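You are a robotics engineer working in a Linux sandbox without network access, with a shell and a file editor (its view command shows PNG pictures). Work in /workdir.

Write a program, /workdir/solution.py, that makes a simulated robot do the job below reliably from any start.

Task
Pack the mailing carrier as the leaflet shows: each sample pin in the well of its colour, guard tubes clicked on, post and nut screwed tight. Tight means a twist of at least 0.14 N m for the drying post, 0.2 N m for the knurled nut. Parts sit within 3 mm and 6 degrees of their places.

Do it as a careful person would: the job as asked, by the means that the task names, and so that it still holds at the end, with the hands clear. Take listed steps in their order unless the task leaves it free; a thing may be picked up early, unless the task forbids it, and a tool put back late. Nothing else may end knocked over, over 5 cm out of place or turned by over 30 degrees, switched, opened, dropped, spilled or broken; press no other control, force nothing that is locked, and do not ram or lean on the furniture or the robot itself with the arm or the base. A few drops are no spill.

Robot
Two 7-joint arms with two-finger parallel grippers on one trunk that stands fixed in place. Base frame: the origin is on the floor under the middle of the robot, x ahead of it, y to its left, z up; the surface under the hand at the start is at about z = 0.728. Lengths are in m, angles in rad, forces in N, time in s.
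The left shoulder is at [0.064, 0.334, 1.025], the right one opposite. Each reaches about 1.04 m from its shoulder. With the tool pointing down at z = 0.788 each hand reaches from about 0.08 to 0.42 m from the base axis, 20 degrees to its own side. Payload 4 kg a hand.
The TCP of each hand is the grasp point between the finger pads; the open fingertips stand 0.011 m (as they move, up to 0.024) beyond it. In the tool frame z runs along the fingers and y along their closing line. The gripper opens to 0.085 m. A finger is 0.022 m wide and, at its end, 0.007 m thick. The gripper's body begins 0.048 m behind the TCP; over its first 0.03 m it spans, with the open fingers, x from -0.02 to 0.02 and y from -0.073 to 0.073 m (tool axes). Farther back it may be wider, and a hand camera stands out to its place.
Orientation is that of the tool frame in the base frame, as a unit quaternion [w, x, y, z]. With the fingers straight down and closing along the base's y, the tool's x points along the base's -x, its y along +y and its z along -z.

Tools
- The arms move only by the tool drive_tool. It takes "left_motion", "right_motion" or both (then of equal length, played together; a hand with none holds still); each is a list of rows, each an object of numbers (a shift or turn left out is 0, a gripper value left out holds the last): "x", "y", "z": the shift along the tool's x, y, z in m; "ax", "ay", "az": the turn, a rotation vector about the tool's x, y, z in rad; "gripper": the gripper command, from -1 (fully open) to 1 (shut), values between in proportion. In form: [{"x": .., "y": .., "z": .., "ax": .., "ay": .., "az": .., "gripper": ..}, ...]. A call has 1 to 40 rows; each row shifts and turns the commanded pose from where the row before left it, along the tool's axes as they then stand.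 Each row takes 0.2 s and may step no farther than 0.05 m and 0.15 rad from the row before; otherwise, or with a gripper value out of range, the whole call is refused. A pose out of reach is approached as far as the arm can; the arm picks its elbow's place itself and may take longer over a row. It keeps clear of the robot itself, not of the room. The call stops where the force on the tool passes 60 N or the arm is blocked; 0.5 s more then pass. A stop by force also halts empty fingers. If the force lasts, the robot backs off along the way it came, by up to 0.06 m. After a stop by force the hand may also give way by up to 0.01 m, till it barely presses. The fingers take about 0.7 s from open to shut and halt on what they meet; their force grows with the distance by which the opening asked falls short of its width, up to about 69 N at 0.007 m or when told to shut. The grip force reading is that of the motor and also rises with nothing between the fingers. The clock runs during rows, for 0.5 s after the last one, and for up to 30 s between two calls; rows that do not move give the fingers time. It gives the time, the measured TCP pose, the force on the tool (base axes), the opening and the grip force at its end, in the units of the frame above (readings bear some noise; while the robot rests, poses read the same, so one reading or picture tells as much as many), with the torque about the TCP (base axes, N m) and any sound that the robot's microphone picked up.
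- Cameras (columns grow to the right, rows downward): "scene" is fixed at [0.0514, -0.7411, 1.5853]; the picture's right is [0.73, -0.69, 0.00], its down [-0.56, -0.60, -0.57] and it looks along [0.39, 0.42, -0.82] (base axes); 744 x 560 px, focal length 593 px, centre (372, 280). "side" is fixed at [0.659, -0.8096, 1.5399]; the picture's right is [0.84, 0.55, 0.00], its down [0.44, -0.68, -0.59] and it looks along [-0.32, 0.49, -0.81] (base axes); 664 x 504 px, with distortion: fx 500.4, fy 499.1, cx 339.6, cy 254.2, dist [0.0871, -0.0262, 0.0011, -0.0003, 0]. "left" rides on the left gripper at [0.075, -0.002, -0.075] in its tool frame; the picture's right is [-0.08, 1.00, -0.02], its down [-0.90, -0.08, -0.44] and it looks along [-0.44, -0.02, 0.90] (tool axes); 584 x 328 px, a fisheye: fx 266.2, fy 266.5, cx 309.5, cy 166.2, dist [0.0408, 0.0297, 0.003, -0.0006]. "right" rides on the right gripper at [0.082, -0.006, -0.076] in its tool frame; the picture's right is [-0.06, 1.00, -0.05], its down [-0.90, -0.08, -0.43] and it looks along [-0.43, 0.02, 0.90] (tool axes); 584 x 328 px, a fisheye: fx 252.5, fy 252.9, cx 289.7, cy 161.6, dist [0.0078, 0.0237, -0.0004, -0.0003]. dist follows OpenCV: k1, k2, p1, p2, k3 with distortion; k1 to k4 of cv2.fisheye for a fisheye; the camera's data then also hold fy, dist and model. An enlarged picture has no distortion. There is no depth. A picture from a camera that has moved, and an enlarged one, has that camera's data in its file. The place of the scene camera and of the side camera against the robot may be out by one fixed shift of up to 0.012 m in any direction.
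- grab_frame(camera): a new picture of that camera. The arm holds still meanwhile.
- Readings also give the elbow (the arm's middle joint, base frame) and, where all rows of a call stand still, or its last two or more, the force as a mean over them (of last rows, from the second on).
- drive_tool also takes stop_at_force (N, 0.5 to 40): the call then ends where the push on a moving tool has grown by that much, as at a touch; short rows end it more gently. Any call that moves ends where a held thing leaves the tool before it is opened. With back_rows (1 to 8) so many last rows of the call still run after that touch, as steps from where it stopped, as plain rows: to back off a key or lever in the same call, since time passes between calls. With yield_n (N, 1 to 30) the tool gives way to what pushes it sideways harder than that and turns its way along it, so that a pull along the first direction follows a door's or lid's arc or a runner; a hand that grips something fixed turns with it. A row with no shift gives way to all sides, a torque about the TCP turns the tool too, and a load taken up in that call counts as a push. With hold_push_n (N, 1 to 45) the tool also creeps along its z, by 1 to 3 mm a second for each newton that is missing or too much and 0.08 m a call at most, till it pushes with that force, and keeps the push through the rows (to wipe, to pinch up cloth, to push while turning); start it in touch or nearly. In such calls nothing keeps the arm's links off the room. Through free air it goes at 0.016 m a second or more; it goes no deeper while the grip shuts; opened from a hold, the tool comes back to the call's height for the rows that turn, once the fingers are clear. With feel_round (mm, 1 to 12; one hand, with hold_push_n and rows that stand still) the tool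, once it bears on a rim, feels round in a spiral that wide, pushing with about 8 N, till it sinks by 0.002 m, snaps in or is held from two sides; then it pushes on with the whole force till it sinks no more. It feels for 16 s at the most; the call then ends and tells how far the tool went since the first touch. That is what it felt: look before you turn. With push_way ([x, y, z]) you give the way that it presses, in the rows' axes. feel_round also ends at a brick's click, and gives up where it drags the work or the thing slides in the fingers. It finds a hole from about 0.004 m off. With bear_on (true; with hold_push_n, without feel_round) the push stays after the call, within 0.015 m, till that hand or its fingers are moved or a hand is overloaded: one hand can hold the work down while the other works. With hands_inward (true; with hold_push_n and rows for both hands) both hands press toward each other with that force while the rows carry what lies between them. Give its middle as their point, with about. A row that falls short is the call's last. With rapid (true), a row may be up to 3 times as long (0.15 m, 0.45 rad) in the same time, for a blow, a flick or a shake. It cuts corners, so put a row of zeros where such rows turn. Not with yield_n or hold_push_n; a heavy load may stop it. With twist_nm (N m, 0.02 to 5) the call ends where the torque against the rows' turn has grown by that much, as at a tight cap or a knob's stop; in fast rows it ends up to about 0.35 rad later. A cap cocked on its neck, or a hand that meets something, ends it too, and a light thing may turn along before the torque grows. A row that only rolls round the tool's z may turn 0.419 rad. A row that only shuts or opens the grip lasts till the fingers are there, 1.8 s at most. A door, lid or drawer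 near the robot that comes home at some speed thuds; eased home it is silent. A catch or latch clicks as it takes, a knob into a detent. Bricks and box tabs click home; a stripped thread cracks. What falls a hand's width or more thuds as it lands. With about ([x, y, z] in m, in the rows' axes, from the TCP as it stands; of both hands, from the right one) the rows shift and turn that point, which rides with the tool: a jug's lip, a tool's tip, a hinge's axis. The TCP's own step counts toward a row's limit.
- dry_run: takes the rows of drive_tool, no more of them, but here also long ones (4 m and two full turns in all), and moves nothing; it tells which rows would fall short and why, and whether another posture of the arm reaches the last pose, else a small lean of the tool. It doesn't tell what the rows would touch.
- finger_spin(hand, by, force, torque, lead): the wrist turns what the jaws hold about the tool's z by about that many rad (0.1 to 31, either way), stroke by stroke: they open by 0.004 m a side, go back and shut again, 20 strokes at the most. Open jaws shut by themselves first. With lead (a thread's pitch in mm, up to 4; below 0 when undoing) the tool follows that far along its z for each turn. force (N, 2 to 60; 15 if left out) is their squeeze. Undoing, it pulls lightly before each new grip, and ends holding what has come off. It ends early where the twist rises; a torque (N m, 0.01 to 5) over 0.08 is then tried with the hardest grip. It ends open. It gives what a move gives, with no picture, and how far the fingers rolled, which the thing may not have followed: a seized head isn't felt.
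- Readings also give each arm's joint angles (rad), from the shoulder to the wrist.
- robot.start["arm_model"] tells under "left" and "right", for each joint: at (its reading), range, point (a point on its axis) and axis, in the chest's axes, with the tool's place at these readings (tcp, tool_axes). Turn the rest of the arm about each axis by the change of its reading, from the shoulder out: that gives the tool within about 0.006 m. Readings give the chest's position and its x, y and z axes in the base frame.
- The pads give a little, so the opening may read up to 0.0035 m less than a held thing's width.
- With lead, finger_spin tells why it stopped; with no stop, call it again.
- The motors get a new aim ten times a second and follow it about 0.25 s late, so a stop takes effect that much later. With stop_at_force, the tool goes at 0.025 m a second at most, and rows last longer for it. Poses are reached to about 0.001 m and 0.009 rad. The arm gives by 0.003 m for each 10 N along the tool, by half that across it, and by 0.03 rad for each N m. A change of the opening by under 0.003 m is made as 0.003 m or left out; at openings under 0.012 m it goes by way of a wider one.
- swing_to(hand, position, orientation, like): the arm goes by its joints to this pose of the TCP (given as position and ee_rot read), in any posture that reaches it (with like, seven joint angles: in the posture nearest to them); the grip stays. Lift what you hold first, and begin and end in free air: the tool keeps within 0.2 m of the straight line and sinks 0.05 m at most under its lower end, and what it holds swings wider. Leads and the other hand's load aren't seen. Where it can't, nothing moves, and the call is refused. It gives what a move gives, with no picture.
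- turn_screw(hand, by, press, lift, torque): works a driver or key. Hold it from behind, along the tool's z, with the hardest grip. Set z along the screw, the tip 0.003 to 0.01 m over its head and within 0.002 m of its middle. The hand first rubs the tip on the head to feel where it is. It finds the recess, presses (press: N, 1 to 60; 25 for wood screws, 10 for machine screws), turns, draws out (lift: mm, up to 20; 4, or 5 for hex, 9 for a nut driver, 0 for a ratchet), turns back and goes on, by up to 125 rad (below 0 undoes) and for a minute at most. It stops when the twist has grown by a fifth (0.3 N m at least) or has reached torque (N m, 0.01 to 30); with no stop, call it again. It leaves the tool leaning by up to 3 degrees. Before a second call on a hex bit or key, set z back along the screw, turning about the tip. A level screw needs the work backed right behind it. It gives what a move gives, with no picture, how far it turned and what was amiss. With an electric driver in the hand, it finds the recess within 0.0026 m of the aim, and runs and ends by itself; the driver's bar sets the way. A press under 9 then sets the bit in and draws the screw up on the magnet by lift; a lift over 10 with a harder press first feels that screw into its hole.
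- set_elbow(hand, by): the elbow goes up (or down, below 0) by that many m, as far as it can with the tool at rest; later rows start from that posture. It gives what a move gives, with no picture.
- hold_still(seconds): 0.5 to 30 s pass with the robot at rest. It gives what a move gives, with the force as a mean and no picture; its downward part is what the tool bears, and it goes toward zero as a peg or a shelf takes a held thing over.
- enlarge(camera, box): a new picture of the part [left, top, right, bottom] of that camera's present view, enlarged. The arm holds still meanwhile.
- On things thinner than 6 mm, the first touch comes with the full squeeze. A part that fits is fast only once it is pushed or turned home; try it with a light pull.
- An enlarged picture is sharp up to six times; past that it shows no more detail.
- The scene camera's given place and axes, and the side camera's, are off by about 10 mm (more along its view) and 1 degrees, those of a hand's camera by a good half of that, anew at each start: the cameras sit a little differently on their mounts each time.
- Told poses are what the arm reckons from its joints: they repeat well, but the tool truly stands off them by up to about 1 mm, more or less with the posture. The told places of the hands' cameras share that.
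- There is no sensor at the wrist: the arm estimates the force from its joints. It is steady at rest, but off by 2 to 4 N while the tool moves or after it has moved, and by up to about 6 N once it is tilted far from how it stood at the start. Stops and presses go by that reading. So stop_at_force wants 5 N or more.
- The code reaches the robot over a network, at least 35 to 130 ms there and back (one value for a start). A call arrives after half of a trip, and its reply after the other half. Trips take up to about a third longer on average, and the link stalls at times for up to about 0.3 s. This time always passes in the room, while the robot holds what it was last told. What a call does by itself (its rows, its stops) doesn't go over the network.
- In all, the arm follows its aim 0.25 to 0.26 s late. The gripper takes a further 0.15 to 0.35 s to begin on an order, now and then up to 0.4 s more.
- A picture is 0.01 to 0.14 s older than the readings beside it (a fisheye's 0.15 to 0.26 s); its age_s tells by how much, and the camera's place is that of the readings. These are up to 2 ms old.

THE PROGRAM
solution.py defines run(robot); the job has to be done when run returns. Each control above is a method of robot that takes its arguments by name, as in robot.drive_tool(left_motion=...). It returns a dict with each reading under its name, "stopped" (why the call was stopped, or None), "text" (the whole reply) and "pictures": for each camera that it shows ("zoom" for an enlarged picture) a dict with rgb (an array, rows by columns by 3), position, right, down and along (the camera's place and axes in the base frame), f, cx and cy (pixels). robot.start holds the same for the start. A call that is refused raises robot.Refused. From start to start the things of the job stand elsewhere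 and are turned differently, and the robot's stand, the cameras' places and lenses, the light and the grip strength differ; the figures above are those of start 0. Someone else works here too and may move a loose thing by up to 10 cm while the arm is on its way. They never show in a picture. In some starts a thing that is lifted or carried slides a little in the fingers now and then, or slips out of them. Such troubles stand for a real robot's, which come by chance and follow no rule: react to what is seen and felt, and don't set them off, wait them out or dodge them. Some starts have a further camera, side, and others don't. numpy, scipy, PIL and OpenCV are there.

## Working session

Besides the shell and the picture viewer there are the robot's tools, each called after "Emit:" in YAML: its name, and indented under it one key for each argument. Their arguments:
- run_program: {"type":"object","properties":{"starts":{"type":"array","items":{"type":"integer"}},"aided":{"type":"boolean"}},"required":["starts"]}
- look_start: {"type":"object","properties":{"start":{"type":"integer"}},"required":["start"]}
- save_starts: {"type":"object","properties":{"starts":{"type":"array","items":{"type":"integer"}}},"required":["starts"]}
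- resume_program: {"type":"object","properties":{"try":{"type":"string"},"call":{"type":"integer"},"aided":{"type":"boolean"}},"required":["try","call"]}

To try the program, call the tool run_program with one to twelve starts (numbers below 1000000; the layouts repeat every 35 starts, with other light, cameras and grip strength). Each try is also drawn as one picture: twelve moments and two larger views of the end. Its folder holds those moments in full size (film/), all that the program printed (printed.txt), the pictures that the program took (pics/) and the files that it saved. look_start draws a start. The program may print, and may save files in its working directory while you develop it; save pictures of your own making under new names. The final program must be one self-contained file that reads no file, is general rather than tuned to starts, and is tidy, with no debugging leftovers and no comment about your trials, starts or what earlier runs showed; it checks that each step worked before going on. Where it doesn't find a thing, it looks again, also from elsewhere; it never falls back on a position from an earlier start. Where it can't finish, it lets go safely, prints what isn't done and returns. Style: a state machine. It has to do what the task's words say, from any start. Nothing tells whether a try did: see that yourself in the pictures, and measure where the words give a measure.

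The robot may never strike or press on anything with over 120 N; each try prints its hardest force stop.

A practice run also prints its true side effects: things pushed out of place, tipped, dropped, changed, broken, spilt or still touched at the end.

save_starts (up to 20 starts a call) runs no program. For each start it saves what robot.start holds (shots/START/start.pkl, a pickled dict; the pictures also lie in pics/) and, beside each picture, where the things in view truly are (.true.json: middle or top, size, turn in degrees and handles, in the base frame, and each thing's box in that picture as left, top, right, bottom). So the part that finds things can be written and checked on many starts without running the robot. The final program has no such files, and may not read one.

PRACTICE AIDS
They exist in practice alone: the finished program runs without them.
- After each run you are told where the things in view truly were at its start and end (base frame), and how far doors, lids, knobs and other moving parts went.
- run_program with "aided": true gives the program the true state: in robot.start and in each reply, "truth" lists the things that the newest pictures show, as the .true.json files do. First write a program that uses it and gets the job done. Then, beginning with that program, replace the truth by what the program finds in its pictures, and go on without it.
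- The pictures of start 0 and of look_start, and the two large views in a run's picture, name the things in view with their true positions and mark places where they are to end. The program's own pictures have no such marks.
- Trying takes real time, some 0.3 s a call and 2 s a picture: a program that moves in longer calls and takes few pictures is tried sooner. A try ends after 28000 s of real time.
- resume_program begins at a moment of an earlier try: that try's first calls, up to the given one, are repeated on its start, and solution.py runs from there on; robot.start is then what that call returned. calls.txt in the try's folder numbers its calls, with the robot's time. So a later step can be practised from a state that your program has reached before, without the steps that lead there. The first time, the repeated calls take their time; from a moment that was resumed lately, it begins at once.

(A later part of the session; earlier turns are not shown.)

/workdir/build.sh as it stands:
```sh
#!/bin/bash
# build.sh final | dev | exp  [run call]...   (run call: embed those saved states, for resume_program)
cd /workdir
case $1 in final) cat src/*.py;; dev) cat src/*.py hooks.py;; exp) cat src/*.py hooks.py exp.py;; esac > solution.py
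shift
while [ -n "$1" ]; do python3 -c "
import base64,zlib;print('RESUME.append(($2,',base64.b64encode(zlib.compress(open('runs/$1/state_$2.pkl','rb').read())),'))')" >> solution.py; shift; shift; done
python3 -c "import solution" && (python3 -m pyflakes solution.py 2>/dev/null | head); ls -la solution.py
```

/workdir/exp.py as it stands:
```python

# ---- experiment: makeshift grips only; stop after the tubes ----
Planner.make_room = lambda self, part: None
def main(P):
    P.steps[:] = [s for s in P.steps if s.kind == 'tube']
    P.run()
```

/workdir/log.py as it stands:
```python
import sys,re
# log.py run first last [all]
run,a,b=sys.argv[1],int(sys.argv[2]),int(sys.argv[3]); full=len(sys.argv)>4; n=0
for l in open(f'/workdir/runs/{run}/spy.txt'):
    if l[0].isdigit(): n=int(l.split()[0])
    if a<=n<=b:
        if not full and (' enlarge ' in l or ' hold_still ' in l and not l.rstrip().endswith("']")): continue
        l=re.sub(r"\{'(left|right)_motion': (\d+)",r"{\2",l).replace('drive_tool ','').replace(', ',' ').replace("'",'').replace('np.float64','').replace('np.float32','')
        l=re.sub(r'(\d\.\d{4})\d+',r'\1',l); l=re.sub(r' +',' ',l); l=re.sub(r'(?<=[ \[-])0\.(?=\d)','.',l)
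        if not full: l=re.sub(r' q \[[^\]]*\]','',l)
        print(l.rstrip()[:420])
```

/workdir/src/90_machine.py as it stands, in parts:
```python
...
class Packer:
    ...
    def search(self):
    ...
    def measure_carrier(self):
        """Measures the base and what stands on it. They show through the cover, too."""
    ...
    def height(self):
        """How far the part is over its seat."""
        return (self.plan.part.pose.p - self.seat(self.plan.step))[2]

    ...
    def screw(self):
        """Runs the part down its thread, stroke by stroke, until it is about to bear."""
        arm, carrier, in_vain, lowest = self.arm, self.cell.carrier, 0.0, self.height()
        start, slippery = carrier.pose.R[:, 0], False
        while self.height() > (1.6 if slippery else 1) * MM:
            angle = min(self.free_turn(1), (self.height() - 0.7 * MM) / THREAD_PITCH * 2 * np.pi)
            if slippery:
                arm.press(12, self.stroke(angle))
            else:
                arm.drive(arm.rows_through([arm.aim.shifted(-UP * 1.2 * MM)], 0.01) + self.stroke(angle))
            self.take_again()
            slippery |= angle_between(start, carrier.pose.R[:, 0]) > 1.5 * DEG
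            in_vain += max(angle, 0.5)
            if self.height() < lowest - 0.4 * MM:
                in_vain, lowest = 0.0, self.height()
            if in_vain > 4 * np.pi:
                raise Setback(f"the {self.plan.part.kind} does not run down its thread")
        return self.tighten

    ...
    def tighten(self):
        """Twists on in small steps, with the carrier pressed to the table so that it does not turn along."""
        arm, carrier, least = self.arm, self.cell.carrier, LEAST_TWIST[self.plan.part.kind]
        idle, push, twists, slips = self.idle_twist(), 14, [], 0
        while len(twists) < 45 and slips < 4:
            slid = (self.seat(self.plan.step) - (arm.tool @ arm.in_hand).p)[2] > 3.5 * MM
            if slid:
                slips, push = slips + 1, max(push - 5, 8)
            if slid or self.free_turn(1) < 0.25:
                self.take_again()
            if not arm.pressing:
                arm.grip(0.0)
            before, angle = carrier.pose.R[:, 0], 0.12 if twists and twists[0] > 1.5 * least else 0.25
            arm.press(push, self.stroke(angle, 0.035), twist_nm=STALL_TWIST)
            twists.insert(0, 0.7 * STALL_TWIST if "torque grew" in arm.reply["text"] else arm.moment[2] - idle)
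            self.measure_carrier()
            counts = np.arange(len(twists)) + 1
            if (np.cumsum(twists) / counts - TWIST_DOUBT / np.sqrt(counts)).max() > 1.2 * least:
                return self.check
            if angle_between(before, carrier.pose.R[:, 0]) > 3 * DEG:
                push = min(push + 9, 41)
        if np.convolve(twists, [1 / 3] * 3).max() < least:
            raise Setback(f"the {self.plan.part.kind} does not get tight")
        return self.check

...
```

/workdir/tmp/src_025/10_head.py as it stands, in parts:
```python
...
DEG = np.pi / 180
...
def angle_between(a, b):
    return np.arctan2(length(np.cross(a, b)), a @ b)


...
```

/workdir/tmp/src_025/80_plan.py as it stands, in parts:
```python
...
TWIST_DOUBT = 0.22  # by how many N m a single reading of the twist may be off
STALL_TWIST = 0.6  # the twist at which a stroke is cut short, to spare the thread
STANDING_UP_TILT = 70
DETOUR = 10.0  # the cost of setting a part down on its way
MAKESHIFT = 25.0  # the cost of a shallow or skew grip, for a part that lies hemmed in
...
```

```bash
cd /workdir && python3 log.py 026_start110 607 616 | cut -c1-190; echo; python3 log.py 026_start110 686 694 | cut -c1-190; echo; python3 log.py 026_start106 828 838 | cut -c1-170
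```

```text
607 863.5 state/approach/travel r {17} p [.5514 -.2982 .8222] F [-.8 -1.0 .4] M [.12 -.19 .14] w .034 .1
 # fit approach pic 204 sup .92 shown 1.0 moved [-.19 .8 .03] deg .64
 # plan tube None [ 563. -311. 732.] [-.26 .96 0. ] right tilt 0 w 45 cost 1.5 25.7 to [.323 .036 .748] cpu 3.94
610 871.6 take/travel r {12} p [.5624 -.3116 .8186] F [.3 -1.8 -.4] M [.22 -.04 .07] w .0461 .0
611 872.7 take r {3} p [.562 -.3115 .7791] F [.8 .6 1.6] M [-.21 .16 .05] w .0461 .0
 # fit take pic 205 sup .93 shown 1.0 moved [-.06 -.44 -.28] deg .14
614 875.8 take r {7 stop_at_force: 7} p [.5627 -.3122 .7521] F [-.6 -.1 7.5] M [-.03 .0 .13] w .0464 1.4
 # SETBACK the fingers met something
 # STATE recover
615 877.2 state/recover/rise r {4} p [.5625 -.3109 .7893] F [2.3 .3 -1.7] M [.06 .3 -.18] w .0461 .2
 # plan tube None [ 563. -312. 732.] [-.26 .97 0. ] right tilt -29 w 34 cost 3.8 28.3 to [.466 .157 .753] cpu 4.17
 # plan tube None [ 726. -345. 740.] [-.84 -.54 -0. ] right tilt -29 w 34 cost 5.7 17.5 to [.444 .154 .749] cpu .27
616 884.4 inspect/look_down/travel r {11} p [.448 .0676 .9237] F [2.2 .9 -.9] M [.0 .19 -.02] w .0852 .0

 # fit approach pic 226 sup .91 shown 1.0 moved [-.14 .6 .19] deg .56
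 # plan tube None [ 563. -311. 732.] [-.26 .96 0. ] right tilt 0 w 45 cost 1.4 25.6 to [.323 .036 .748] cpu 4.33
688 1014.7 take/travel r {12} p [.5632 -.3116 .8196] F [.4 1.3 .7] M [-.21 -.08 -.07] w .0461 .1
689 1015.8 take r {3} p [.5619 -.3115 .7792] F [1.2 .1 -.1] M [-.02 .05 .05] w .0461 .1
 # fit take pic 227 sup .95 shown 1.0 moved [-.09 -.23 -.38] deg .17
692 1018.9 take r {7 stop_at_force: 7} p [.5631 -.3116 .7525] F [-.1 -.7 5.3] M [.22 .1 .07] w .0461 1.5
 # SETBACK the fingers met something
 # STATE recover
693 1020.4 state/recover/rise r {4} p [.5624 -.3115 .7895] F [-.2 .1 -.9] M [-.07 -.04 -.19] w .0461 .0
 # plan tube None [ 562. -312. 732.] [-.26 .97 0. ] right tilt -29 w 34 cost 3.8 28.3 to [.466 .157 .753] cpu 4.09
694 1027.3 inspect/look_down/travel r {11} p [.4669 .0708 .9248] F [1.6 .4 -.1] M [-.02 .16 -.02] w .0852 .1

 # fit measure_carrier pic 261 sup .61 shown .76 moved [-.05 .14 .05] deg .0
 # inserted post [-1.38 -.69 2.6 ]
829 1296.0 screw r {14} p [.604 -.1005 .8472] F [-5.9 -4.2 3.5] M [.0 -.35 .09] w .0248 31.6
830 1302.4 take_again/wind_back/let_go r {25} p [.6057 -.1 .846] F [-.5 1.3 .8] M [-.29 -.37 .1] w .038 .0
 # fit measure_carrier pic 262 sup .5 shown .9 moved [-.09 .17 .27] deg .0
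 # fit measure_fitted pic 263 sup .61 shown 1.0 moved [ .26 -.55 1.35] deg .21
 # fit measure_fitted pic 263 sup .65 shown .99 moved [ .09 -.11 .38] deg .25
 # fitted post [ .07 -.35 4.98] .25 carrier [ 603.59 -100.78 739.51] 55.46 .5
834 1311.5 screw/take_again r {1} p [.6028 -.1002 .8474] F [.8 -.1 1.4] M [.2 -.02 .06] w .038 .0
835 1312.9 take_again/close_fingers/grip r {1} p [.6033 -.1001 .8477] F [1.3 -.4 1.8] M [.28 .0 .04] w .0256 35.7
836 1318.3 screw r {24} p [.6044 -.1013 .8471] F [.5 -.6 3.0] M [.19 .03 .16] w .0256 35.5
837 1324.0 take_again/wind_back/let_go r {24} p [.6029 -.1006 .8459] F [.8 -.2 1.8] M [.16 -.13 .09] w .0376 .0
```

```bash
cd /workdir && ls runs/026_start116 | grep -v "^state_" | head; for r in runs/02[156]_start*; do grep -E "# fitted" $r/spy.txt | sed -E 's/.*fitted (\w+).*carrier \[ *(\S+) +(\S+).*/\1 \2 \3/' | awk -v r=$r 'NR==1{x=$2;y=$3} {d[$1]=sqrt(($2-x)^2+($3-y)^2)} END{if (d["nut"]>12||d["post"]>12) printf "%s pin %.0f tube %.0f post %.0f washer %.0f nut %.0f\n", r, d["pin"], d["tube"], d["post"], d["washer"], d["nut"]}'; done; python3 log.py 026_start116 1 1263 | grep -B12 -A1 "fitted tube" | grep -v "# fit " | tail -24 | cut -c1-175
```

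```text
calls.txt
film
film.png
pics
pics.pkl
printed.txt
solution.py
spy.txt
runs/021_start74 pin 0 tube 1 post 3 washer 3 nut 81
runs/021_start75 pin 2 tube 14 post 22 washer 22 nut 23
runs/021_start78 pin 1 tube 1 post 4 washer 4 nut 29
runs/021_start81 pin 0 tube 0 post 13 washer 0 nut 0
runs/025_start93 pin 1 tube 1 post 4 washer 4 nut 13
runs/026_start108 pin 0 tube 7 post 8 washer 8 nut 21
runs/026_start113 pin 2 tube 2 post 10 washer 10 nut 23
runs/026_start114 pin 0 tube 15 post 22 washer 22 nut 30
runs/026_start115 pin 1 tube 2 post 6 washer 6 nut 15
runs/026_start116 pin 2 tube 14 post 19 washer 20 nut 34
 # plan tube None [ 584. -280. 747.] [-.85 -.53 -0. ] right tilt 45 w 34 cost 2.8 13.8 to [.487 -.121 .768] cpu .22
--
 # inserted tube [.49 .21 .97]
629 849.7 click/press_home/press r {6 hold_push_n: 14 push_way: [-.0043 .0009 .9999]} p [.5834 .0139 .8127] F [-1.9 -5.2 14.4] M [.12 .42 -.01] w .0224 41.9
630 851.0 click/press_home/grip r {1} p [.5836 .0138 .8127] F [-1.8 -2.9 14.6] M [-.08 .39 -.04] w .0224 69.6
631 852.8 click/press_home/press r {6 hold_push_n: 22 push_way: [-.0039 .0072 .9999]} p [.5836 .014 .8126] F [-3.3 -4.7 21.6] M [-.15 .44 -.05] w .0224 70.6
632 854.5 click/press_home/press r {6 hold_push_n: 30 push_way: [-.0054 .0047 .9999]} p [.5851 .015 .8122] F [-7.0 -5.7 30.0] M [-.19 .35 .11] w .0224 70.3
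633 856.3 click/press_home/press r {6 hold_push_n: 38 push_way: [-.0122 .0070 .9998]} p [.5855 .0149 .8114] F [-8.9 -8.7 37.8] M [-.45 .47 .0] w .0224 69.9 [heard: snap]
634 858.2 let_go/ease_off/press r {6 hold_push_n: 4 push_way: [-.0092 .0037 .9999]} p [.5852 .0146 .8115] F [.5 -.4 3.3] M [-.1 .0 .01] w .0224 69.8
635 859.6 check/let_go r {1} p [.5852 .0146 .8115] F [.0 -1.0 -3.2] M [-.07 .05 .01] w .0347 .1
636 861.9 check/rise r {5} p [.5834 .014 .8551] F [1.3 -.6 -3.2] M [.01 .25 .14] w .0347 .1
 # fitted tube [ .45 .38 -.18] .16 carrier [618.75 -15.27 734.07] 19.33 .73
 # plan tube None [ 609. -357. 744.] [ .56 .83 -0. ] right tilt -29 w 34 cost 1.8 13.4 to [.483 -.049 .762] cpu .06
--
 # inserted tube [.15 .27 1.44]
693 937.6 click/press_home/press r {6 hold_push_n: 14 push_way: [-.0027 -.0004 .9999]} p [.5773 -.0294 .8129] F [-2.5 -1.2 14.9] M [-.28 .37 .07] w .0224 41.2
694 938.9 click/press_home/grip r {1} p [.5772 -.0294 .8129] F [-2.2 -.9 13.6] M [-.28 .35 .08] w .0224 70.2
695 940.7 click/press_home/press r {6 hold_push_n: 22 push_way: [-.0017 -.0060 .9999]} p [.5773 -.0293 .8128] F [-5.0 -2.8 22.6] M [-.33 .47 .07] w .0224 70.1
696 942.5 click/press_home/press r {6 hold_push_n: 30 push_way: [-.0001 -.0072 .9999]} p [.5789 -.0288 .8117] F [-4.5 -4.7 28.8] M [-.15 .39 .01] w .0224 69.6 [heard: snap]
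697 944.3 let_go/ease_off/press r {6 hold_push_n: 4 push_way: [-.0024 -.0104 .9999]} p [.5782 -.0292 .8117] F [2.5 1.1 3.4] M [-.05 .19 .07] w .0224 70.0
698 946.4 check/let_go r {1} p [.5781 -.0292 .8117] F [1.3 .1 -1.8] M [-.06 .22 .07] w .0347 .0
699 948.0 check/rise r {5} p [.5769 -.0299 .8584] F [-1.1 -.2 -.3] M [-.07 -.11 .08] w .0347 .1
 # fitted tube [-.38 -.06 .58] .16 carrier [621.16 -14.11 733.11] 19.02 .65
 # plan post None [544. 170. 802.] [ 0. -0. 1.] left tilt 0 w 36 cost 1.0 1.8 to [.621 -.014 .833] cpu .19
```

```bash
cd /workdir && cat runs/021_start74/printed.txt | cut -c1-150; for r in 021_start74 026_start108 026_start113; do grep -E "# fitted nut" runs/$r/spy.txt | sed -E 's/.*carrier \[ *([0-9-]+)\S* +([0-9-]+)\S*.*\] ([0-9-]+).*/\1,\2@\3/' | tr '\n' ' '; echo; done; python3 log.py 026_start108 1415 1508 | grep -E "tighten/press|twist" | cut -c1-175 | sed -E 's/push_way.*\} //' | tail -32
```

```text
carry: [412] stopped in row 5 (left hand): the held thing left the tool; the commanded pose is now the measured one
tighten: [1538] the nut does not get tight
the carrier is packed
sim 2785.1 calls 1689 real 5512 {'drive_tool': 3068, 'hold_still': 619, 'enlarge': 658, 'set_elbow': 23} cpu 575
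563,-1@5 563,-1@5 563,-1@5 563,-1@5 563,-1@5 563,-1@5 563,-1@5 563,-1@5 563,-1@5 563,-1@5 563,-1@5 563,-1@5 563,-1@5 564,-1@5 573,11@-9 574,11@-10 574,12@-9 574,12@-10 577,15@-12 577,16@-12 578,18@-14 578,18@-14 579,18@-14 581,20@-15 581,21@-15 581,21@-16 583,24@-17 586,26@-18 586,26@-18 586,27@-19 587,27@-19 596,40@-35 605,56@-52 609,62@-60 
601,78@-10 601,78@-10 601,78@-10 601,78@-10 601,78@-10 601,79@-10 600,79@-10 600,79@-10 600,79@-10 600,79@-10 600,79@-10 600,79@-10 601,79@-10 602,79@-23 608,77@-43 609,77@-62 615,76@-73 615,74@-79 
671,-83@10 671,-83@10 672,-82@10 672,-82@10 672,-82@10 672,-82@10 672,-82@10 672,-82@10 672,-82@10 673,-82@10 673,-82@10 673,-82@10 674,-81@10 675,-80@1 677,-78@-1 678,-77@-5 681,-76@-10 
1422 2585.7 tighten/press l {14 hold_push_n: 14 p [.6023 .0792 .8762] F [3.1 -1.5 11.7] M [.63 .68 .09] w .0299 76.7
 # twist .16 dragged 3.67 slid 0 push 14
1425 2592.0 tighten/press l {14 hold_push_n: 23 p [.6045 .0783 .8758] F [-2.3 1.7 25.0] M [-.62 -.62 -.15] w .0299 76.0
 # twist -.08 dragged 3.24 slid 0 push 23
1428 2597.0 tighten/press l {14 hold_push_n: 32 p [.6055 .0775 .8757] F [-2.0 1.8 34.6] M [.4 .29 .3] w .0299 76.1
 # twist .37 dragged 1.36 slid 0 push 32
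1431 2601.3 tighten/press l {10 hold_push_n: 32 p [.6062 .077 .8755] F [-1.5 .3 30.2] M [-.69 -.19 -.39] w .0299 76.0
 # twist -.32 dragged .85 slid 0 push 32
1434 2606.3 tighten/press l {14 hold_push_n: 32 p [.606 .0766 .8748] F [-2.1 3.6 31.6] M [-1.04 -.07 .25] w .0299 76.0
 # twist .32 dragged 1.24 slid 0 push 32
1437 2611.3 tighten/press l {10 hold_push_n: 32 p [.6061 .076 .8737] F [.8 -.6 29.5] M [.83 -.35 -.07] w .0299 75.6
 # twist .0 dragged 1.1 slid 0 push 32
1440 2617.6 tighten/press l {14 hold_push_n: 32 p [.6062 .0756 .8724] F [-1.8 -1.0 30.5] M [.94 -.74 .03] w .0297 74.5
 # twist .1 dragged 2.54 slid 0 push 32
1451 2665.2 tighten/press l {14 hold_push_n: 27 p [.6063 .0774 .8749] F [1.7 -1.3 25.3] M [.64 .88 -.1] w .0297 75.4
 # twist -.03 dragged 11.87 slid 1 push 27
1454 2675.7 tighten/press l {14 hold_push_n: 36 p [.6074 .0765 .8727] F [2.5 -1.9 31.3] M [.4 .57 .16] w .0297 74.2
 # twist .23 dragged 7.74 slid 1 push 36
1457 2680.6 tighten/press l {14 hold_push_n: 41 p [.6083 .0761 .872] F [1.9 -.2 1.3] M [.28 .08 -.14] w .0297 73.8 [stopped in ro
 # twist .42 dragged .11 slid 1 push 41
1468 2701.9 tighten/press l {10 hold_push_n: 36 p [.6146 .0752 .8749] F [.7 -1.1 37.0] M [.73 .88 .11] w .0297 75.7
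 # twist .18 dragged 5.39 slid 2 push 36
1471 2716.0 tighten/press l {14 hold_push_n: 41 p [.6151 .074 .8726] F [.8 1.2 39.2] M [-.16 .87 .36] w .0297 75.6
 # twist .43 dragged 8.87 slid 2 push 41
1474 2722.1 tighten/press l {10 hold_push_n: 41 p [.6155 .074 .8712] F [1.0 -2.1 39.7] M [.73 .71 .11] w .0297 74.5
 # twist .18 dragged 4.15 slid 2 push 41
1485 2768.1 tighten/press l {14 hold_push_n: 36 p [.6154 .0737 .876] F [.3 -1.3 39.3] M [.38 .92 -.13] w .0297 76.2
 # twist -.06 dragged 8.06 slid 3 push 36
1488 2801.4 tighten/press l {14 hold_push_n: 41 p [.6157 .0745 .8705] F [1.4 .9 3.3] M [-.33 .13 .06] w .0293 71.7 [stopped in row
 # twist .42 dragged 1.3 slid 3 push 41
1499 2815.7 tighten/press l {10 hold_push_n: 36 p [.6212 .0739 .8756] F [1.2 -2.9 33.5] M [.65 .88 .15] w .0297 75.6
 # twist .22 dragged 5.53 slid 4 push 36
```

```bash
cd /workdir && grep -l crack runs/02*/spy.txt; grep -ho "heard: [a-z ,]*" runs/02[156]*/spy.txt | sort | uniq -c; python3 - <<'E'
import glob,re,numpy as np
rows=[]
for f in sorted(glob.glob('runs/02[156]_start*/spy.txt')):
    last=None;kind=None
    for l in open(f):
        m=re.search(r'# fitted (\w+)',l)
        if m: kind=m[1]
        m=re.search(r'# fit measure_carrier.*moved \[(.*?)\]',l)
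        if m: last=np.array(m[1].split(),float)
        m=re.search(r'# twist (\S+) dragged (\S+) slid (\S+) push (\S+)',l)
        if m and float(m[2])>4:
            rows.append((f[5:-8],kind,float(m[4]),float(m[2]),float(m[1]),np.hypot(*last[:2])/(70*np.radians(float(m[2])))))
for lo,hi in ((0,13),(14,18),(19,27),(28,45)):
  for a,b in ((0,.35),(.35,.7),(.7,9)):
    v=[r[4] for r in rows if lo<=r[2]<=hi and a<=r[5]<b]
    if v: print('push',lo,hi,'shift/arc',a,b,'n',len(v),'mean %.2f'%np.mean(v),' '.join('%.2f'%x for x in sorted(v)))
E
```

```text
    215 heard: snap
push 0 13 shift/arc 0 0.35 n 3 mean 0.22 0.07 0.24 0.34
push 0 13 shift/arc 0.35 0.7 n 1 mean 0.22 0.22
push 14 18 shift/arc 0 0.35 n 19 mean 0.34 -0.03 0.17 0.20 0.20 0.23 0.25 0.29 0.32 0.32 0.34 0.34 0.34 0.35 0.46 0.47 0.51 0.51 0.51 0.62
push 14 18 shift/arc 0.35 0.7 n 6 mean 0.28 -0.26 0.10 0.40 0.42 0.45 0.59
push 19 27 shift/arc 0 0.35 n 10 mean 0.41 -0.03 0.27 0.34 0.36 0.43 0.48 0.49 0.53 0.56 0.63
push 19 27 shift/arc 0.35 0.7 n 3 mean 0.46 0.42 0.46 0.51
push 28 45 shift/arc 0 0.35 n 5 mean 0.27 -0.06 0.18 0.23 0.43 0.56
push 28 45 shift/arc 0.35 0.7 n 2 mean 0.20 0.18 0.22
```

```bash
cd /workdir && python3 - <<'E'
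def sub(p,old,new):
    s=open(p).read(); assert s.count(old)==1,(p,old); open(p,'w').write(s.replace(old,new))
p='src/90_machine.py'
sub(p,'''            counts = np.arange(len(twists)) + 1
            if (np.cumsum(twists) / counts - TWIST_DOUBT / np.sqrt(counts)).max() > 1.2 * least:
                return self.check
            if angle_between(before, carrier.pose.R[:, 0]) > 3 * DEG:
''','''            counts, dragged = np.arange(len(twists)) + 1, angle_between(before, carrier.pose.R[:, 0])
            felt = (np.cumsum(twists) / counts - TWIST_DOUBT / np.sqrt(counts)).max()
            if max(felt, DRAG_TWIST * push * (dragged > 5 * DEG)) > 1.2 * least:
                return self.check
            if dragged > 3 * DEG:
''')
sub(p,'self.arm, self.cell.carrier, 0.0, self.height()','self.arm, self.cell.carrier, 0.0, np.inf')
sub('src/80_plan.py','''STANDING_UP_TILT = 70
''','''DRAG_TWIST = 0.01  # the least twist, for each newton of push, that turns the carrier on the table
STANDING_UP_TILT = 70
''')
E
grep -n "twist" hooks.py | head; cat src/40_search.py src/45_stereo.py src/70_calib.py; sed -n 1,60p src/30_vision.py; sed -n 1,95p src/50_arm.py
```

```text
80:_after('idle_twist', lambda P, r, f: DEBUG('idle []', r))
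81:_after('measure_carrier', lambda P, r, f: f.f_code.co_name == 'tighten' and DEBUG('twist', f.f_locals['twists'][0], 'dragged', angle_between(f.f_locals['before'], P.cell.carrier.pose.R[:, 0]) / DEG, 'slid', f.f_locals['slips'], 'push', f.f_locals['push']))
# ---------------------------------------------------------------------------------------------
# Finding things in pictures
# ---------------------------------------------------------------------------------------------

PLAIN_SUPPORT = 0.78  # an outline that fits this well needs no further evidence
STANDING = [np.eye(3)]
LYING = [turn_onto(UP, axis) for axis in heading(around(36))]
LEANING = [turn_onto(UP, unit(axis + UP * rise)) for axis in heading(around(30)) for rise in (-0.45, 0.45, 1.2)]
TIPPED = [turn(axis * tilt * DEG) for tilt in (10, 20, 30, 40) for axis in heading(around(2 + tilt * 2 // 3))]
UPSIDE_DOWN = [turn([np.pi, 0, 0])]


def edge_directions(image, grain):
    """Per pixel, the doubled angle of the edge's normal as a vector; it is short where no edge is."""
    gx, gy = (cv2.Sobel(image, -1, *order) / 8 for order in ((1, 0), (0, 1)))
    xx, yy, xy = ((a * b).sum(axis=2) for a, b in ((gx, gx), (gy, gy), (gx, gy)))
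    scale = xx + yy + (1.5 * grain) ** 2 + 0.2 * cv2.GaussianBlur(xx + yy, (0, 0), 3)
    return (xx - yy) / scale, 2 * xy / scale


def likely_poses(picture, shape, turns, centre, half):
    """Poses of the shape, resting within half of centre, at which its outline matches; best first."""
    eye, cell = picture.camera.p, max(0.7 * MM, shape.radius / 55, picture.pixel_size(centre))
    poses = [shape.resting(R, centre) for R in turns]
    outlines = [shape.edges(pose, eye) for pose in poses]

    def nearness(heights, level):
        return np.exp(-((heights - level) / (9 * MM)) ** 2)

    heights = outlines[0][0][:, 2]
    anchor = flat(centre) + UP * max(heights[::10], key=lambda level: nearness(heights, level).sum())
    plan, places = picture.plan_view(anchor, half + shape.reach + 8 * MM, cell)
    fields, scores = edge_directions(plan, picture.grain), []
    for points, tangents in outlines:
        laid = on_level(eye, points, anchor[2])
        runs = on_level(eye, points + 1e-4 * tangents, anchor[2]) - laid
        along, weights = azimuth_of(runs), length(runs) * nearness(points[:, 2], anchor[2])
        columns, rows = np.round((laid - anchor)[:, :2] / cell).astype(int).T
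        reach = np.abs([columns, rows]).max()
        kernels = np.zeros((2, 2 * reach + 1, 2 * reach + 1), np.float32)
        for kernel, wave in zip(kernels, (np.cos, np.sin)):
            np.add.at(kernel, (rows + reach, columns + reach), -wave(2 * along) * weights / weights.sum())
        scores.append(sum(cv2.filter2D(image, -1, kernel, borderType=cv2.BORDER_CONSTANT)
                          for image, kernel in zip(fields, kernels)))
    best = np.max(scores, axis=0) * (np.abs(places - anchor).max(axis=2) < half)
    peaks = zip(*np.nonzero((best > 0.33) & (best == cv2.dilate(best, np.ones((13, 13))))))
    return [(best[at], poses[np.argmax([score[at] for score in scores])].shifted(places[at] - anchor))
            for at in sorted(peaks, key=lambda at: -best[at])]


def spot_carrier(picture, shape, centre, half, levels, sixths=1, least_support=0.6):
    """Finds the base at one of the levels above centre, trying so many sixths of a turn."""
    turns = [turn(UP * yaw) for yaw in around(48)[:8 * sixths]]
    matches = [match for level in levels
               for match in likely_poses(picture, shape, turns, centre + UP * level, half)[:2]]
    for _, guess in sorted(matches, key=lambda match: -match[0])[:4]:
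        fit = fit_pose(picture, shape, guess, [0.02] * 3 + [0.02, 0.02, 0.2], search=3.5 * MM)
        if fit.support > least_support and fit.shown > 0.5:
            return fit.pose
    return None


def facing(picture, pose, radius, height):
    """Points of a ring round a part's axis, on the side that the camera sees."""
    side = azimuth_of(pose.inward(picture.camera.p))
    return pose.outward(radius * heading(side + np.linspace(-1, 1, 15)) + UP * height)


def flank_tones(picture, tube, pose, shares):
    """The logarithms of a tube's colours, on rings at those shares of its length."""
    rings = np.array([facing(picture, pose, tube.radius, share * tube.height) for share in shares])
    return np.log(sample(picture.smooth, picture.pixels(rings)) + 2)


def whitish(tones, curved):
    """Whether the tones are those of a pale surface, and shaded if it is to be a curved one."""
    dark, middle, light = np.percentile(tones.mean(axis=-1), [7, 50, 93])
    return 0.09 * curved <= light - dark < 1.05 and middle > np.log(60) and np.median(np.ptp(tones, axis=-1)) < 0.5


def tube_like(picture, tube, pose):
    return whitish(flank_tones(picture, tube, pose, (0.75, 0.6, 0.45, 0.3) if pose.lying else (0.94, 0.88)), pose.lying)


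def cap_evidence(picture, tube, pose):
    """How much brighter and warmer than its clear body the cap of a lying tube shows."""
    tones = flank_tones(picture, tube, pose, (0.94, 0.88, 0.79, 0.68))
    glow = 2 * tones[..., 0] - tones[..., 2]
    return float(np.median(glow[:2].min(axis=0) - glow[2:].max(axis=0))) if whitish(tones[:2], True) else 0.0


def mouth_evidence(picture, tube, pose):
    """How plainly the top of a standing tube shows the ring of its wall, as a share of its brightness."""
    rings = np.linspace(0.5, 0.84, 9)[:, None, None] * tube.radius * heading(around(96))
    colours = sample(picture.smooth, picture.pixels(pose.outward(rings + UP * tube.height * pose.upright)))
    sectors = colours.reshape(9, 8, 12, 3).mean(axis=2)
    bends = length(sectors[4:] - 2 * sectors[2:-2] + sectors[:-4]).max(axis=0)
    return float(np.median(bends) / length(colours).mean())


def paint_evidence(picture, shape, pose, hue, saturation):
    """What share of the middle of a part at that pose shows its colour; an empty well's does not."""
    hues, saturations = picture.hues_at(pose.outward(0.55 * shape.radius * heading(around(24)) + shape.middle))
    return float(np.mean((hue_gap(hues, hue) < 25) & (saturations > 0.4 * saturation)))


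def fit_resting(picture, shape, guess, thorough=False, screens=()):
    """Measures a part that rests at about guess: plumb or level, unless the picture says otherwise."""
    axis = unit(flat(guess.axis)) if guess.lying else UP * np.sign(guess.axis[2])
    square = guess.turned(turn_onto(guess.axis, axis), guess.outward(shape.middle))
    offsets = [np.zeros(3), *(2 * MM * heading(around(6) + azimuth_of(axis)) if thorough else ())]
    options = {"search": (1.5 if guess.lying else 2.5) * MM, "screens": screens}
    shifts = [6 * MM, 6 * MM, 8 * MM]
    held = best_fit(picture, shape, map(square.shifted, offsets), shifts + [1e-4, 1e-4, 0.2], **options)
    if held.support > 0.9:
        return held
    free = best_fit(picture, shape, [guess, held.pose][:1 + thorough], shifts + [0.2] * 3, **options)
    return free if free.support > held.support + 0.07 else held


def fit_held(picture, shape, in_hand, squash):
    """Measures a part between the fingers, squashed across them by that share of its width."""
    tool = picture.tool
    pinch, pressed = tool.outward(UP * 0.018), np.eye(3) - squash * np.outer(tool.R[:, 1], tool.R[:, 1])
    guesses = ((tool @ in_hand).turned(pressed @ turn(tool.R[:, 1] * swing * DEG), pinch).shifted(-UP * slide * MM)
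               for swing in sorted(range(-32, 33, 8), key=abs) for slide in (0, 3, -3, 6, 9))
    fit = best_fit(picture, shape, guesses, [4 * MM, 1 * MM, 4 * MM, 0.01, 0.2, 0.01], 0.7, axes=tool.R)
    relaxed = fit.pose.turned(np.linalg.inv(pressed), pinch)
    return replace(fit, pose=Pose(relaxed.p, turn(turn_vector(relaxed.R))))


def fit_lying_tube(picture, tube, guess, screens):
    """Measures a tube that lies at about guess, either way round. None if neither its cap nor its outline tells."""
    if not tube_like(picture, tube, guess):
        return None
    capped, ends = partial(cap_evidence, picture, tube), (guess, guess @ Pose(UP * tube.height, UPSIDE_DOWN[0]))
    likeliest = max((end.shifted(end.axis * slide * MM) for slide in range(-6, 7) for end in ends), key=capped)
    fit = max((fit_resting(picture, tube, start, True, screens) for start in (likeliest, *ends)),
              key=lambda fit: fit.support + np.clip(capped(fit.pose), 0, 0.3))
    return fit if capped(fit.pose) > 0.1 or fit.support > PLAIN_SUPPORT else None


def fit_collar(picture, nut, fit):
    """A standing nut's collar shows only when it is on top, so that way up counts if it fits nearly as well."""
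    other = fit_resting(picture, nut, fit.pose @ Pose(UP * 1.26 * nut.height, UPSIDE_DOWN[0]))
    below, on_top = (fit, other) if fit.pose.upright else (other, fit)
    return on_top if on_top.support > 0.8 * below.support else below


def tint(picture, shape, pose, points):
    """The hue (degrees) and saturation of those of the shape's points that show; NaN if none does."""
    points = pose.outward(points[~shape.hides(points, pose.inward(picture.camera.p))])
    points = points[picture.shows(points)]
    if len(points) < 5:
        return np.nan, np.nan
    hue, saturation = picture.hues_at(points)
    vivid = saturation >= np.median(saturation)
    return middle_hue(hue[vivid]), float(np.median(saturation[vivid]))


def middle_hue(hues):
    """The median of hues, with the seam of the colour circle laid at cyan, which no part has."""
    return np.nanmedian((np.asarray(hues) + 180) % 360 - 180, axis=0)


def well_hues(picture, shape, pose):
    return np.array([tint(picture, shape, pose, well.skin())[0] for well in shape.lathes[1:7]])


def hue_gap(a, b):
    return np.abs((np.subtract(a, b) + 180) % 360 - 180)


# ---------------------------------------------------------------------------------------------
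# Mapping what else is in the way
# ---------------------------------------------------------------------------------------------

def relief(pictures, centre, half):
    """Points on the edges of all that stands round centre, by stereo from three places above it."""
    eye = pictures[0].camera.p
    cell = (eye[2] - centre[2]) / 400
    plans, seen = [], []
    for picture in pictures:
        plan, places = picture.plan_view(centre, half, cell)
        plan = np.log(plan + 25)
        plans.append(plan - cv2.GaussianBlur(plan, (0, 0), 2.5))
        coarse = cv2.erode(picture.shows(places[::4, ::4]).astype(np.float32), np.ones((5, 5)))
        seen.append(cv2.resize(coarse, plan.shape[:2], interpolation=cv2.INTER_NEAREST))

    def energy(image):
        return cv2.blur(cv2.transform(image * image, np.ones((1, 3))), (7, 7))

    strength = energy(plans[0])
    noise = np.percentile(strength, 40)
    slope = sum(cv2.Sobel(plans[0], -1, *order) ** 2 for order in ((1, 0), (0, 1))).sum(axis=2)
    rows, columns = np.nonzero((strength > 10 * noise) & (seen[0] > 0)
                               & (slope > 0.7 * cv2.dilate(slope, np.ones((5, 5)))))
    baselines = [(picture.camera.p - eye)[:2] / cell for picture in pictures[1:]]
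    parallaxes = np.arange(-0.7, 1.9, 1 / length(baselines).max())
    costs = np.empty((len(parallaxes), len(rows)), np.float32)
    for cost, parallax in zip(costs, parallaxes):
        total, views = 0.05, 0.05
        for plan, shown, baseline in zip(plans[1:], seen[1:], baselines):
            shift = np.column_stack([np.eye(2), baseline * parallax])
            other, shown = (cv2.warpAffine(image, shift, plan.shape[:2]) for image in (plan, shown))
            unlike = energy(other - plans[0])[rows, columns] / (strength + energy(other))[rows, columns]
            total += np.minimum(unlike, 1.0) * (shown[rows, columns] > 0.99)
            views += shown[rows, columns] > 0.99
        cost[:] = total / views
    best, each = np.clip(costs.argmin(axis=0), 1, len(costs) - 2), np.arange(len(rows))
    before, here, after = (costs[best + k, each] for k in (-1, 0, 1))
    rival = np.where(np.abs(np.arange(len(costs))[:, None] - best) > 3, costs, 2.0).min(axis=0)
    parallax = np.interp(best + 0.5 * (before - after) / np.maximum(before - 2 * here + after, 1e-3),
                         np.arange(len(costs)), parallaxes)
    points = (eye + (places[rows, columns] - eye) / (1 + parallax[:, None]))[(here < 0.22) & (rival > here + 0.13)]
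    points = points[cKDTree(points).query_ball_point(points, 6 * MM, return_length=True) >= 10]
    points = points[np.unique(np.round(points / (3 * MM)), axis=0, return_index=True)[1]]
    return points[cKDTree(points).query_ball_point(points, 0.025, return_length=True) >= 12]


def leaflet_sheet(points, table):
    """Finds the leaning sheet among the points. Returns points all over it and its level direction."""
    high = points[points[:, 2] > table + 0.03]
    if len(high) < 60:
        return None
    triples = np.random.default_rng(0).choice(high, (400, 3))
    normals = unit(np.cross(triples[:, 1] - triples[:, 0], triples[:, 2] - triples[:, 0]))
    near = np.abs(high @ normals.T - (triples[:, 0] * normals).sum(axis=1)) < 6 * MM
    near &= (np.abs(normals[:, 2]) > 0.1) & (np.abs(normals[:, 2]) < 0.8)
    sheet = high[near[:, near.sum(axis=0).argmax()]]
    if len(sheet) < 60:
        return None
    middle = sheet.mean(axis=0)
    normal = np.linalg.svd(sheet - middle, full_matrices=False)[2][2]
    along = unit(np.cross(normal, UP))
    slope = np.cross(along, normal)
    spread = np.sort((sheet - middle) @ along)
    run = max(np.split(spread, np.nonzero(np.diff(spread) > 0.07)[0] + 1), key=len)
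    return np.array([middle + along * side + slope * (table + height - middle[2]) / slope[2]
                     for side in np.arange(run[0] - 0.015, run[-1] + 0.02, 0.01)
                     for height in np.arange(0.004, LEAFLET_HEIGHT, 0.008)]), along


# ---------------------------------------------------------------------------------------------
# Calibration on the base
# ---------------------------------------------------------------------------------------------

def telling_views(arm, point, poses, count):
    """Picks the poses that together tell most about the camera's mount and the kit's size."""
    def information(pose):
        camera = pose @ arm.mount
        sight = point - camera.p
        slopes = np.hstack([camera.R * 5 * MM, np.cross(camera.R.T, sight).T * 0.003,
                            np.eye(3) * 0.02, sight[:, None] * 0.02]) / (0.3 * MM)
        return slopes.T @ slopes

    left, known, chosen = {pose: information(pose) for pose in poses}, np.eye(10), []
    while left and len(chosen) < count:
        chosen.append(max(left, key=lambda pose: np.linalg.slogdet(known + left[pose])[1]))
        known = known + left.pop(chosen[-1])
    return sorted(chosen, key=lambda pose: arm.chain.posture(pose)[6], reverse=bool(arm.joints[6] > 0))


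def solve_mounts(sightings, guess):
    """Finds the corrections of both cameras, the base's pose and the factor on the kit's size.

    sightings holds, for each arm, pairs of the told camera pose and the base's pose seen from it.
    """
    def unpack(x):
        corrections = [Pose(row[:3], turn(row[3:])) for row in x[:12].reshape(2, 6)]
        yaw = azimuth_of(guess.R[:, 0]) + x[15]
        return corrections, Pose(guess.p + x[12:15], turn(UP * yaw)), 1 + x[16]

    def misses(x):
        corrections, base, factor = unpack(x)
        rows = [x[:12] / np.tile(np.repeat([6 * MM, 0.01], 3), 2), x[17:] / (0.4 * MM)]
        for pairs, correction, offset in zip(sightings, corrections, (x[17:], -x[17:])):
            for told, seen in pairs:
                found = told @ correction @ Pose(seen.p * factor, seen.R)
                rows += [(found.p - base.p - offset) / (0.25 * MM), turn_vector(found.R @ base.R.T) / 0.0015]
        return np.concatenate(rows)

    return unpack(least_squares(misses, np.zeros(20), loss="soft_l1", f_scale=2.0, x_scale=1e-3).x)


# ---------------------------------------------------------------------------------------------
# Measuring in pictures
# ---------------------------------------------------------------------------------------------

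def camera_pose(data):
    axes = np.column_stack([data["right"], data["down"], data["along"]])
    return Pose(np.array(data["position"], float), Rotation.from_matrix(axes).as_matrix())


def lens_pixels(data, rays):
    """Where directions in a camera's own axes fall in its picture."""
    x, y, z = np.moveaxis(rays, -1, 0)
    if data.get("model") == "fisheye":
        across = np.maximum(np.hypot(x, y), 1e-12)
        angle = np.arctan2(across, z)
        gain = angle * np.polyval([*data["dist"][::-1], 1.0], angle ** 2) / across
    else:
        gain = 1 / np.maximum(z, 1e-6)
        if data.get("model") == "radial":
            squared = np.minimum((x * x + y * y) * gain ** 2, 1.0)
            gain = gain * (1 + data["dist"][0] * squared + data["dist"][1] * squared ** 2)
    return np.stack([x * gain * data["f"] + data["cx"] - 0.5,
                     y * gain * data.get("fy", data["f"]) + data["cy"] - 0.5], axis=-1)


def sample(image, pixels):
    return cv2.remap(image, pixels.astype(np.float32), None, cv2.INTER_LINEAR,
                     borderMode=cv2.BORDER_REPLICATE)


class Picture:
    """A picture with the pose of its camera and, for a hand's camera, the hand that blocks the view."""

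    def __init__(self, data, camera, tool=None, boxes=()):
        self.data, self.camera, self.tool, self.boxes = data, camera, tool, boxes
        self.rgb = np.ascontiguousarray(data["rgb"])
        self.size = np.array(self.rgb.shape[1::-1])

    @cached_property
    def smooth(self):
        return cv2.GaussianBlur(self.rgb.astype(np.float32), (0, 0), 0.8)

    @cached_property
    def grain(self):
        """The step between neighbouring pixels that noise alone makes."""
        return max(float(np.median(length(np.diff(self.smooth[::4], axis=1)))), 0.3)

    def pixels(self, points):
        return lens_pixels(self.data, self.camera.inward(points))

    def pixel_size(self, point):
        return self.camera.inward(point)[2] / self.data["f"]

    def hues_at(self, points):
        """The hues, in degrees, and the saturations."""
        return cv2.cvtColor(sample(self.smooth, self.pixels(points)[None]) / 255, cv2.COLOR_RGB2HSV)[0].T[:2]

    def shows(self, points, margin=3):
        """Whether points lie in the picture and are not behind the hand."""
        pixels = self.pixels(points)
# ---------------------------------------------------------------------------------------------
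# The arms
# ---------------------------------------------------------------------------------------------

class Chain:
    """An arm reduced to shoulder, elbow and wrist: close enough to plan postures with."""

    LOW = np.array([-1.9, -0.6, -3.0, 0.36, -1.4, -1.9, -2.45])
    HIGH = np.array([1.5, 2.05, 3.0, 2.35, 1.4, 1.9, 2.45])

    def __init__(self, model, chest):
        link, points, axes = Pose(np.array(chest), np.eye(3)), [], []
        for angle, point, axis in zip(model["at"], np.array(model["point"]), np.array(model["axis"])):
            points.append(link.outward(point))
            axes.append(link.R @ unit(axis))
            link = link.turned(turn(-angle * axes[-1]), points[-1])
        stretched = link @ Pose(np.array(model["tcp"]), np.array(model["tool_axes"]).T)
        self.axes = np.round(axes)
        self.signs = self.axes.sum(axis=1)
        self.shoulder = flat(points[0]) + UP * points[1][2]
        self.links = np.diff([points[1][2], points[3][2], points[5][2], stretched.p[2]])
        self.stretched = Rotation.from_matrix(stretched.R).as_matrix()
        self.failed_postures = []

    def forward(self, joints):
        p, R = self.shoulder, np.eye(3)
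        for index, (angle, axis) in enumerate(zip(joints, self.axes)):
            R = R @ turn(angle * axis)
            if index % 2:
                p = p + R[:, 2] * self.links[index // 2]
        return Pose(p, R @ self.stretched)

    def joint_path(self, start, goal, count):
        """Joint angles from start to goal. The wrist bends over to its other side untwisted, or it would flip."""
        path = np.linspace(start, goal, count)
        if start[5] * goal[5] < 0:
            low, high = sorted((start, goal), key=lambda joints: joints[5])
            twist = np.interp(path[:, 5], [low[5], low[5] / 3, high[5] / 3, high[5]], [low[4], 0, 0, high[4]])
            limit = max(self.HIGH[6], abs(start[6]))
            path[:, 6] = np.clip(path[:, 6] + (path[:, 4] - twist) * np.cos(path[:, 5]), -limit, limit)
            path[:, 4] = twist
        return path

    def posture(self, tool):
        """Elbow-up joint angles for the pose, with room left to the joints' ends, or None."""
        upper, fore, hand = self.links
        wrist = tool.p - hand * tool.axis - self.shoulder
        span = length(wrist)
        bend = (span ** 2 - upper ** 2 - fore ** 2) / (2 * upper * fore)
        if abs(bend) > 1:
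            return None
        swing, elbow = azimuth_of(wrist), np.arccos(bend)
        lean = np.arccos(wrist[2] / span) - np.arctan2(fore * np.sin(elbow), upper + fore * bend)
        rest = (turn(UP * swing) @ turn([0, lean + elbow, 0])).T @ tool.R @ self.stretched.T
        side = np.copysign(1, rest[0, 2])
        joints = self.signs * [swing, lean, 0, elbow, azimuth_of(side * rest[:, 2]),
                               side * np.arccos(np.clip(rest[2, 2], -1, 1)),
                               np.arctan2(side * rest[2, 1], -side * rest[2, 0])]
        locked = abs(joints[5]) < 0.35 and abs(joints[4]) > 0.9
        return None if locked or (joints < self.LOW).any() or (joints > self.HIGH).any() else joints

    def strain(self, *tools):
        """How awkward the poses are for the arm; infinite when one is out of reach."""
        worst = 0.0
        for tool in tools:
            joints = self.posture(tool)
            if joints is None or any(np.abs(joints - failed).max() < 0.3 for failed in self.failed_postures):
                return np.inf
            share = (2 * joints - self.LOW - self.HIGH) / (self.HIGH - self.LOW)
            worst = max(worst, float((share ** 6).sum()))
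        return worst


class Arm:
    """One arm with its gripper and camera."""

    def __init__(self, robot, side):
        self.robot, self.side = robot, side
        self.chain = Chain(robot.start["arm_model"][side], robot.start["chest position"])
        self.lens = robot.start["pictures"][side]
        self.aim = self.load = self.in_hand = None
        self.pressing, self.sounds = False, ""
        self.note(robot.start)
        self.mounts = [self.tool.inverse() @ camera_pose(self.lens)]
        self.told_mount = self.mounts[0]
        self.correction = Pose(np.zeros(3), np.eye(3))

    @property
    def mount(self):
        """Where the camera truly sits in the tool frame."""
        return self.told_mount @ self.correction

    @property
    def tangled(self):
        """Whether the upper arm or the forearm has turned over."""
```

```bash
cd /workdir && ./build.sh dev && rm -rf tmp/src_027 && cp -r src tmp/src_027; ls runs/025_start82/pics | sed -n 14,22p; cat showraw.py; df -h /workdir | tail -1
```

```text
-rw-r--r-- 1 agent agent 117962 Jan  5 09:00 solution.py
016_zoom.png
020_zoom.json
020_zoom.png
024_zoom.json
024_zoom.png
028_zoom.json
028_zoom.png
032_zoom.json
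032_zoom.png
# showraw.py cols run:n run:n ... -> tmp/fits.png
exec(open('/workdir/dev.py').read())
ims=[]
for a in sys.argv[2:]:
    r,n=a.split(':'); r=r if '_' in r else '015_start'+r
    files=sorted(glob.glob(f'/workdir/runs/{r}/pics/*_zoom.png'),key=lambda f:int(os.path.basename(f).split('_')[0]))
    im=(255*(np.array(Image.open(files[int(n)-1]).convert('RGB'))/255.)**0.7).astype(np.uint8)
    cv2.putText(im,a,(5,24),0,0.9,(0,0,0),4); cv2.putText(im,a,(5,24),0,0.9,(255,255,0),2); ims.append(im)
cols=int(sys.argv[1]); montage(ims,'/workdir/tmp/fits.png',cols,1400//cols if cols>2 else 584)
/dev/vda        252G   22G   60G  27% /
```

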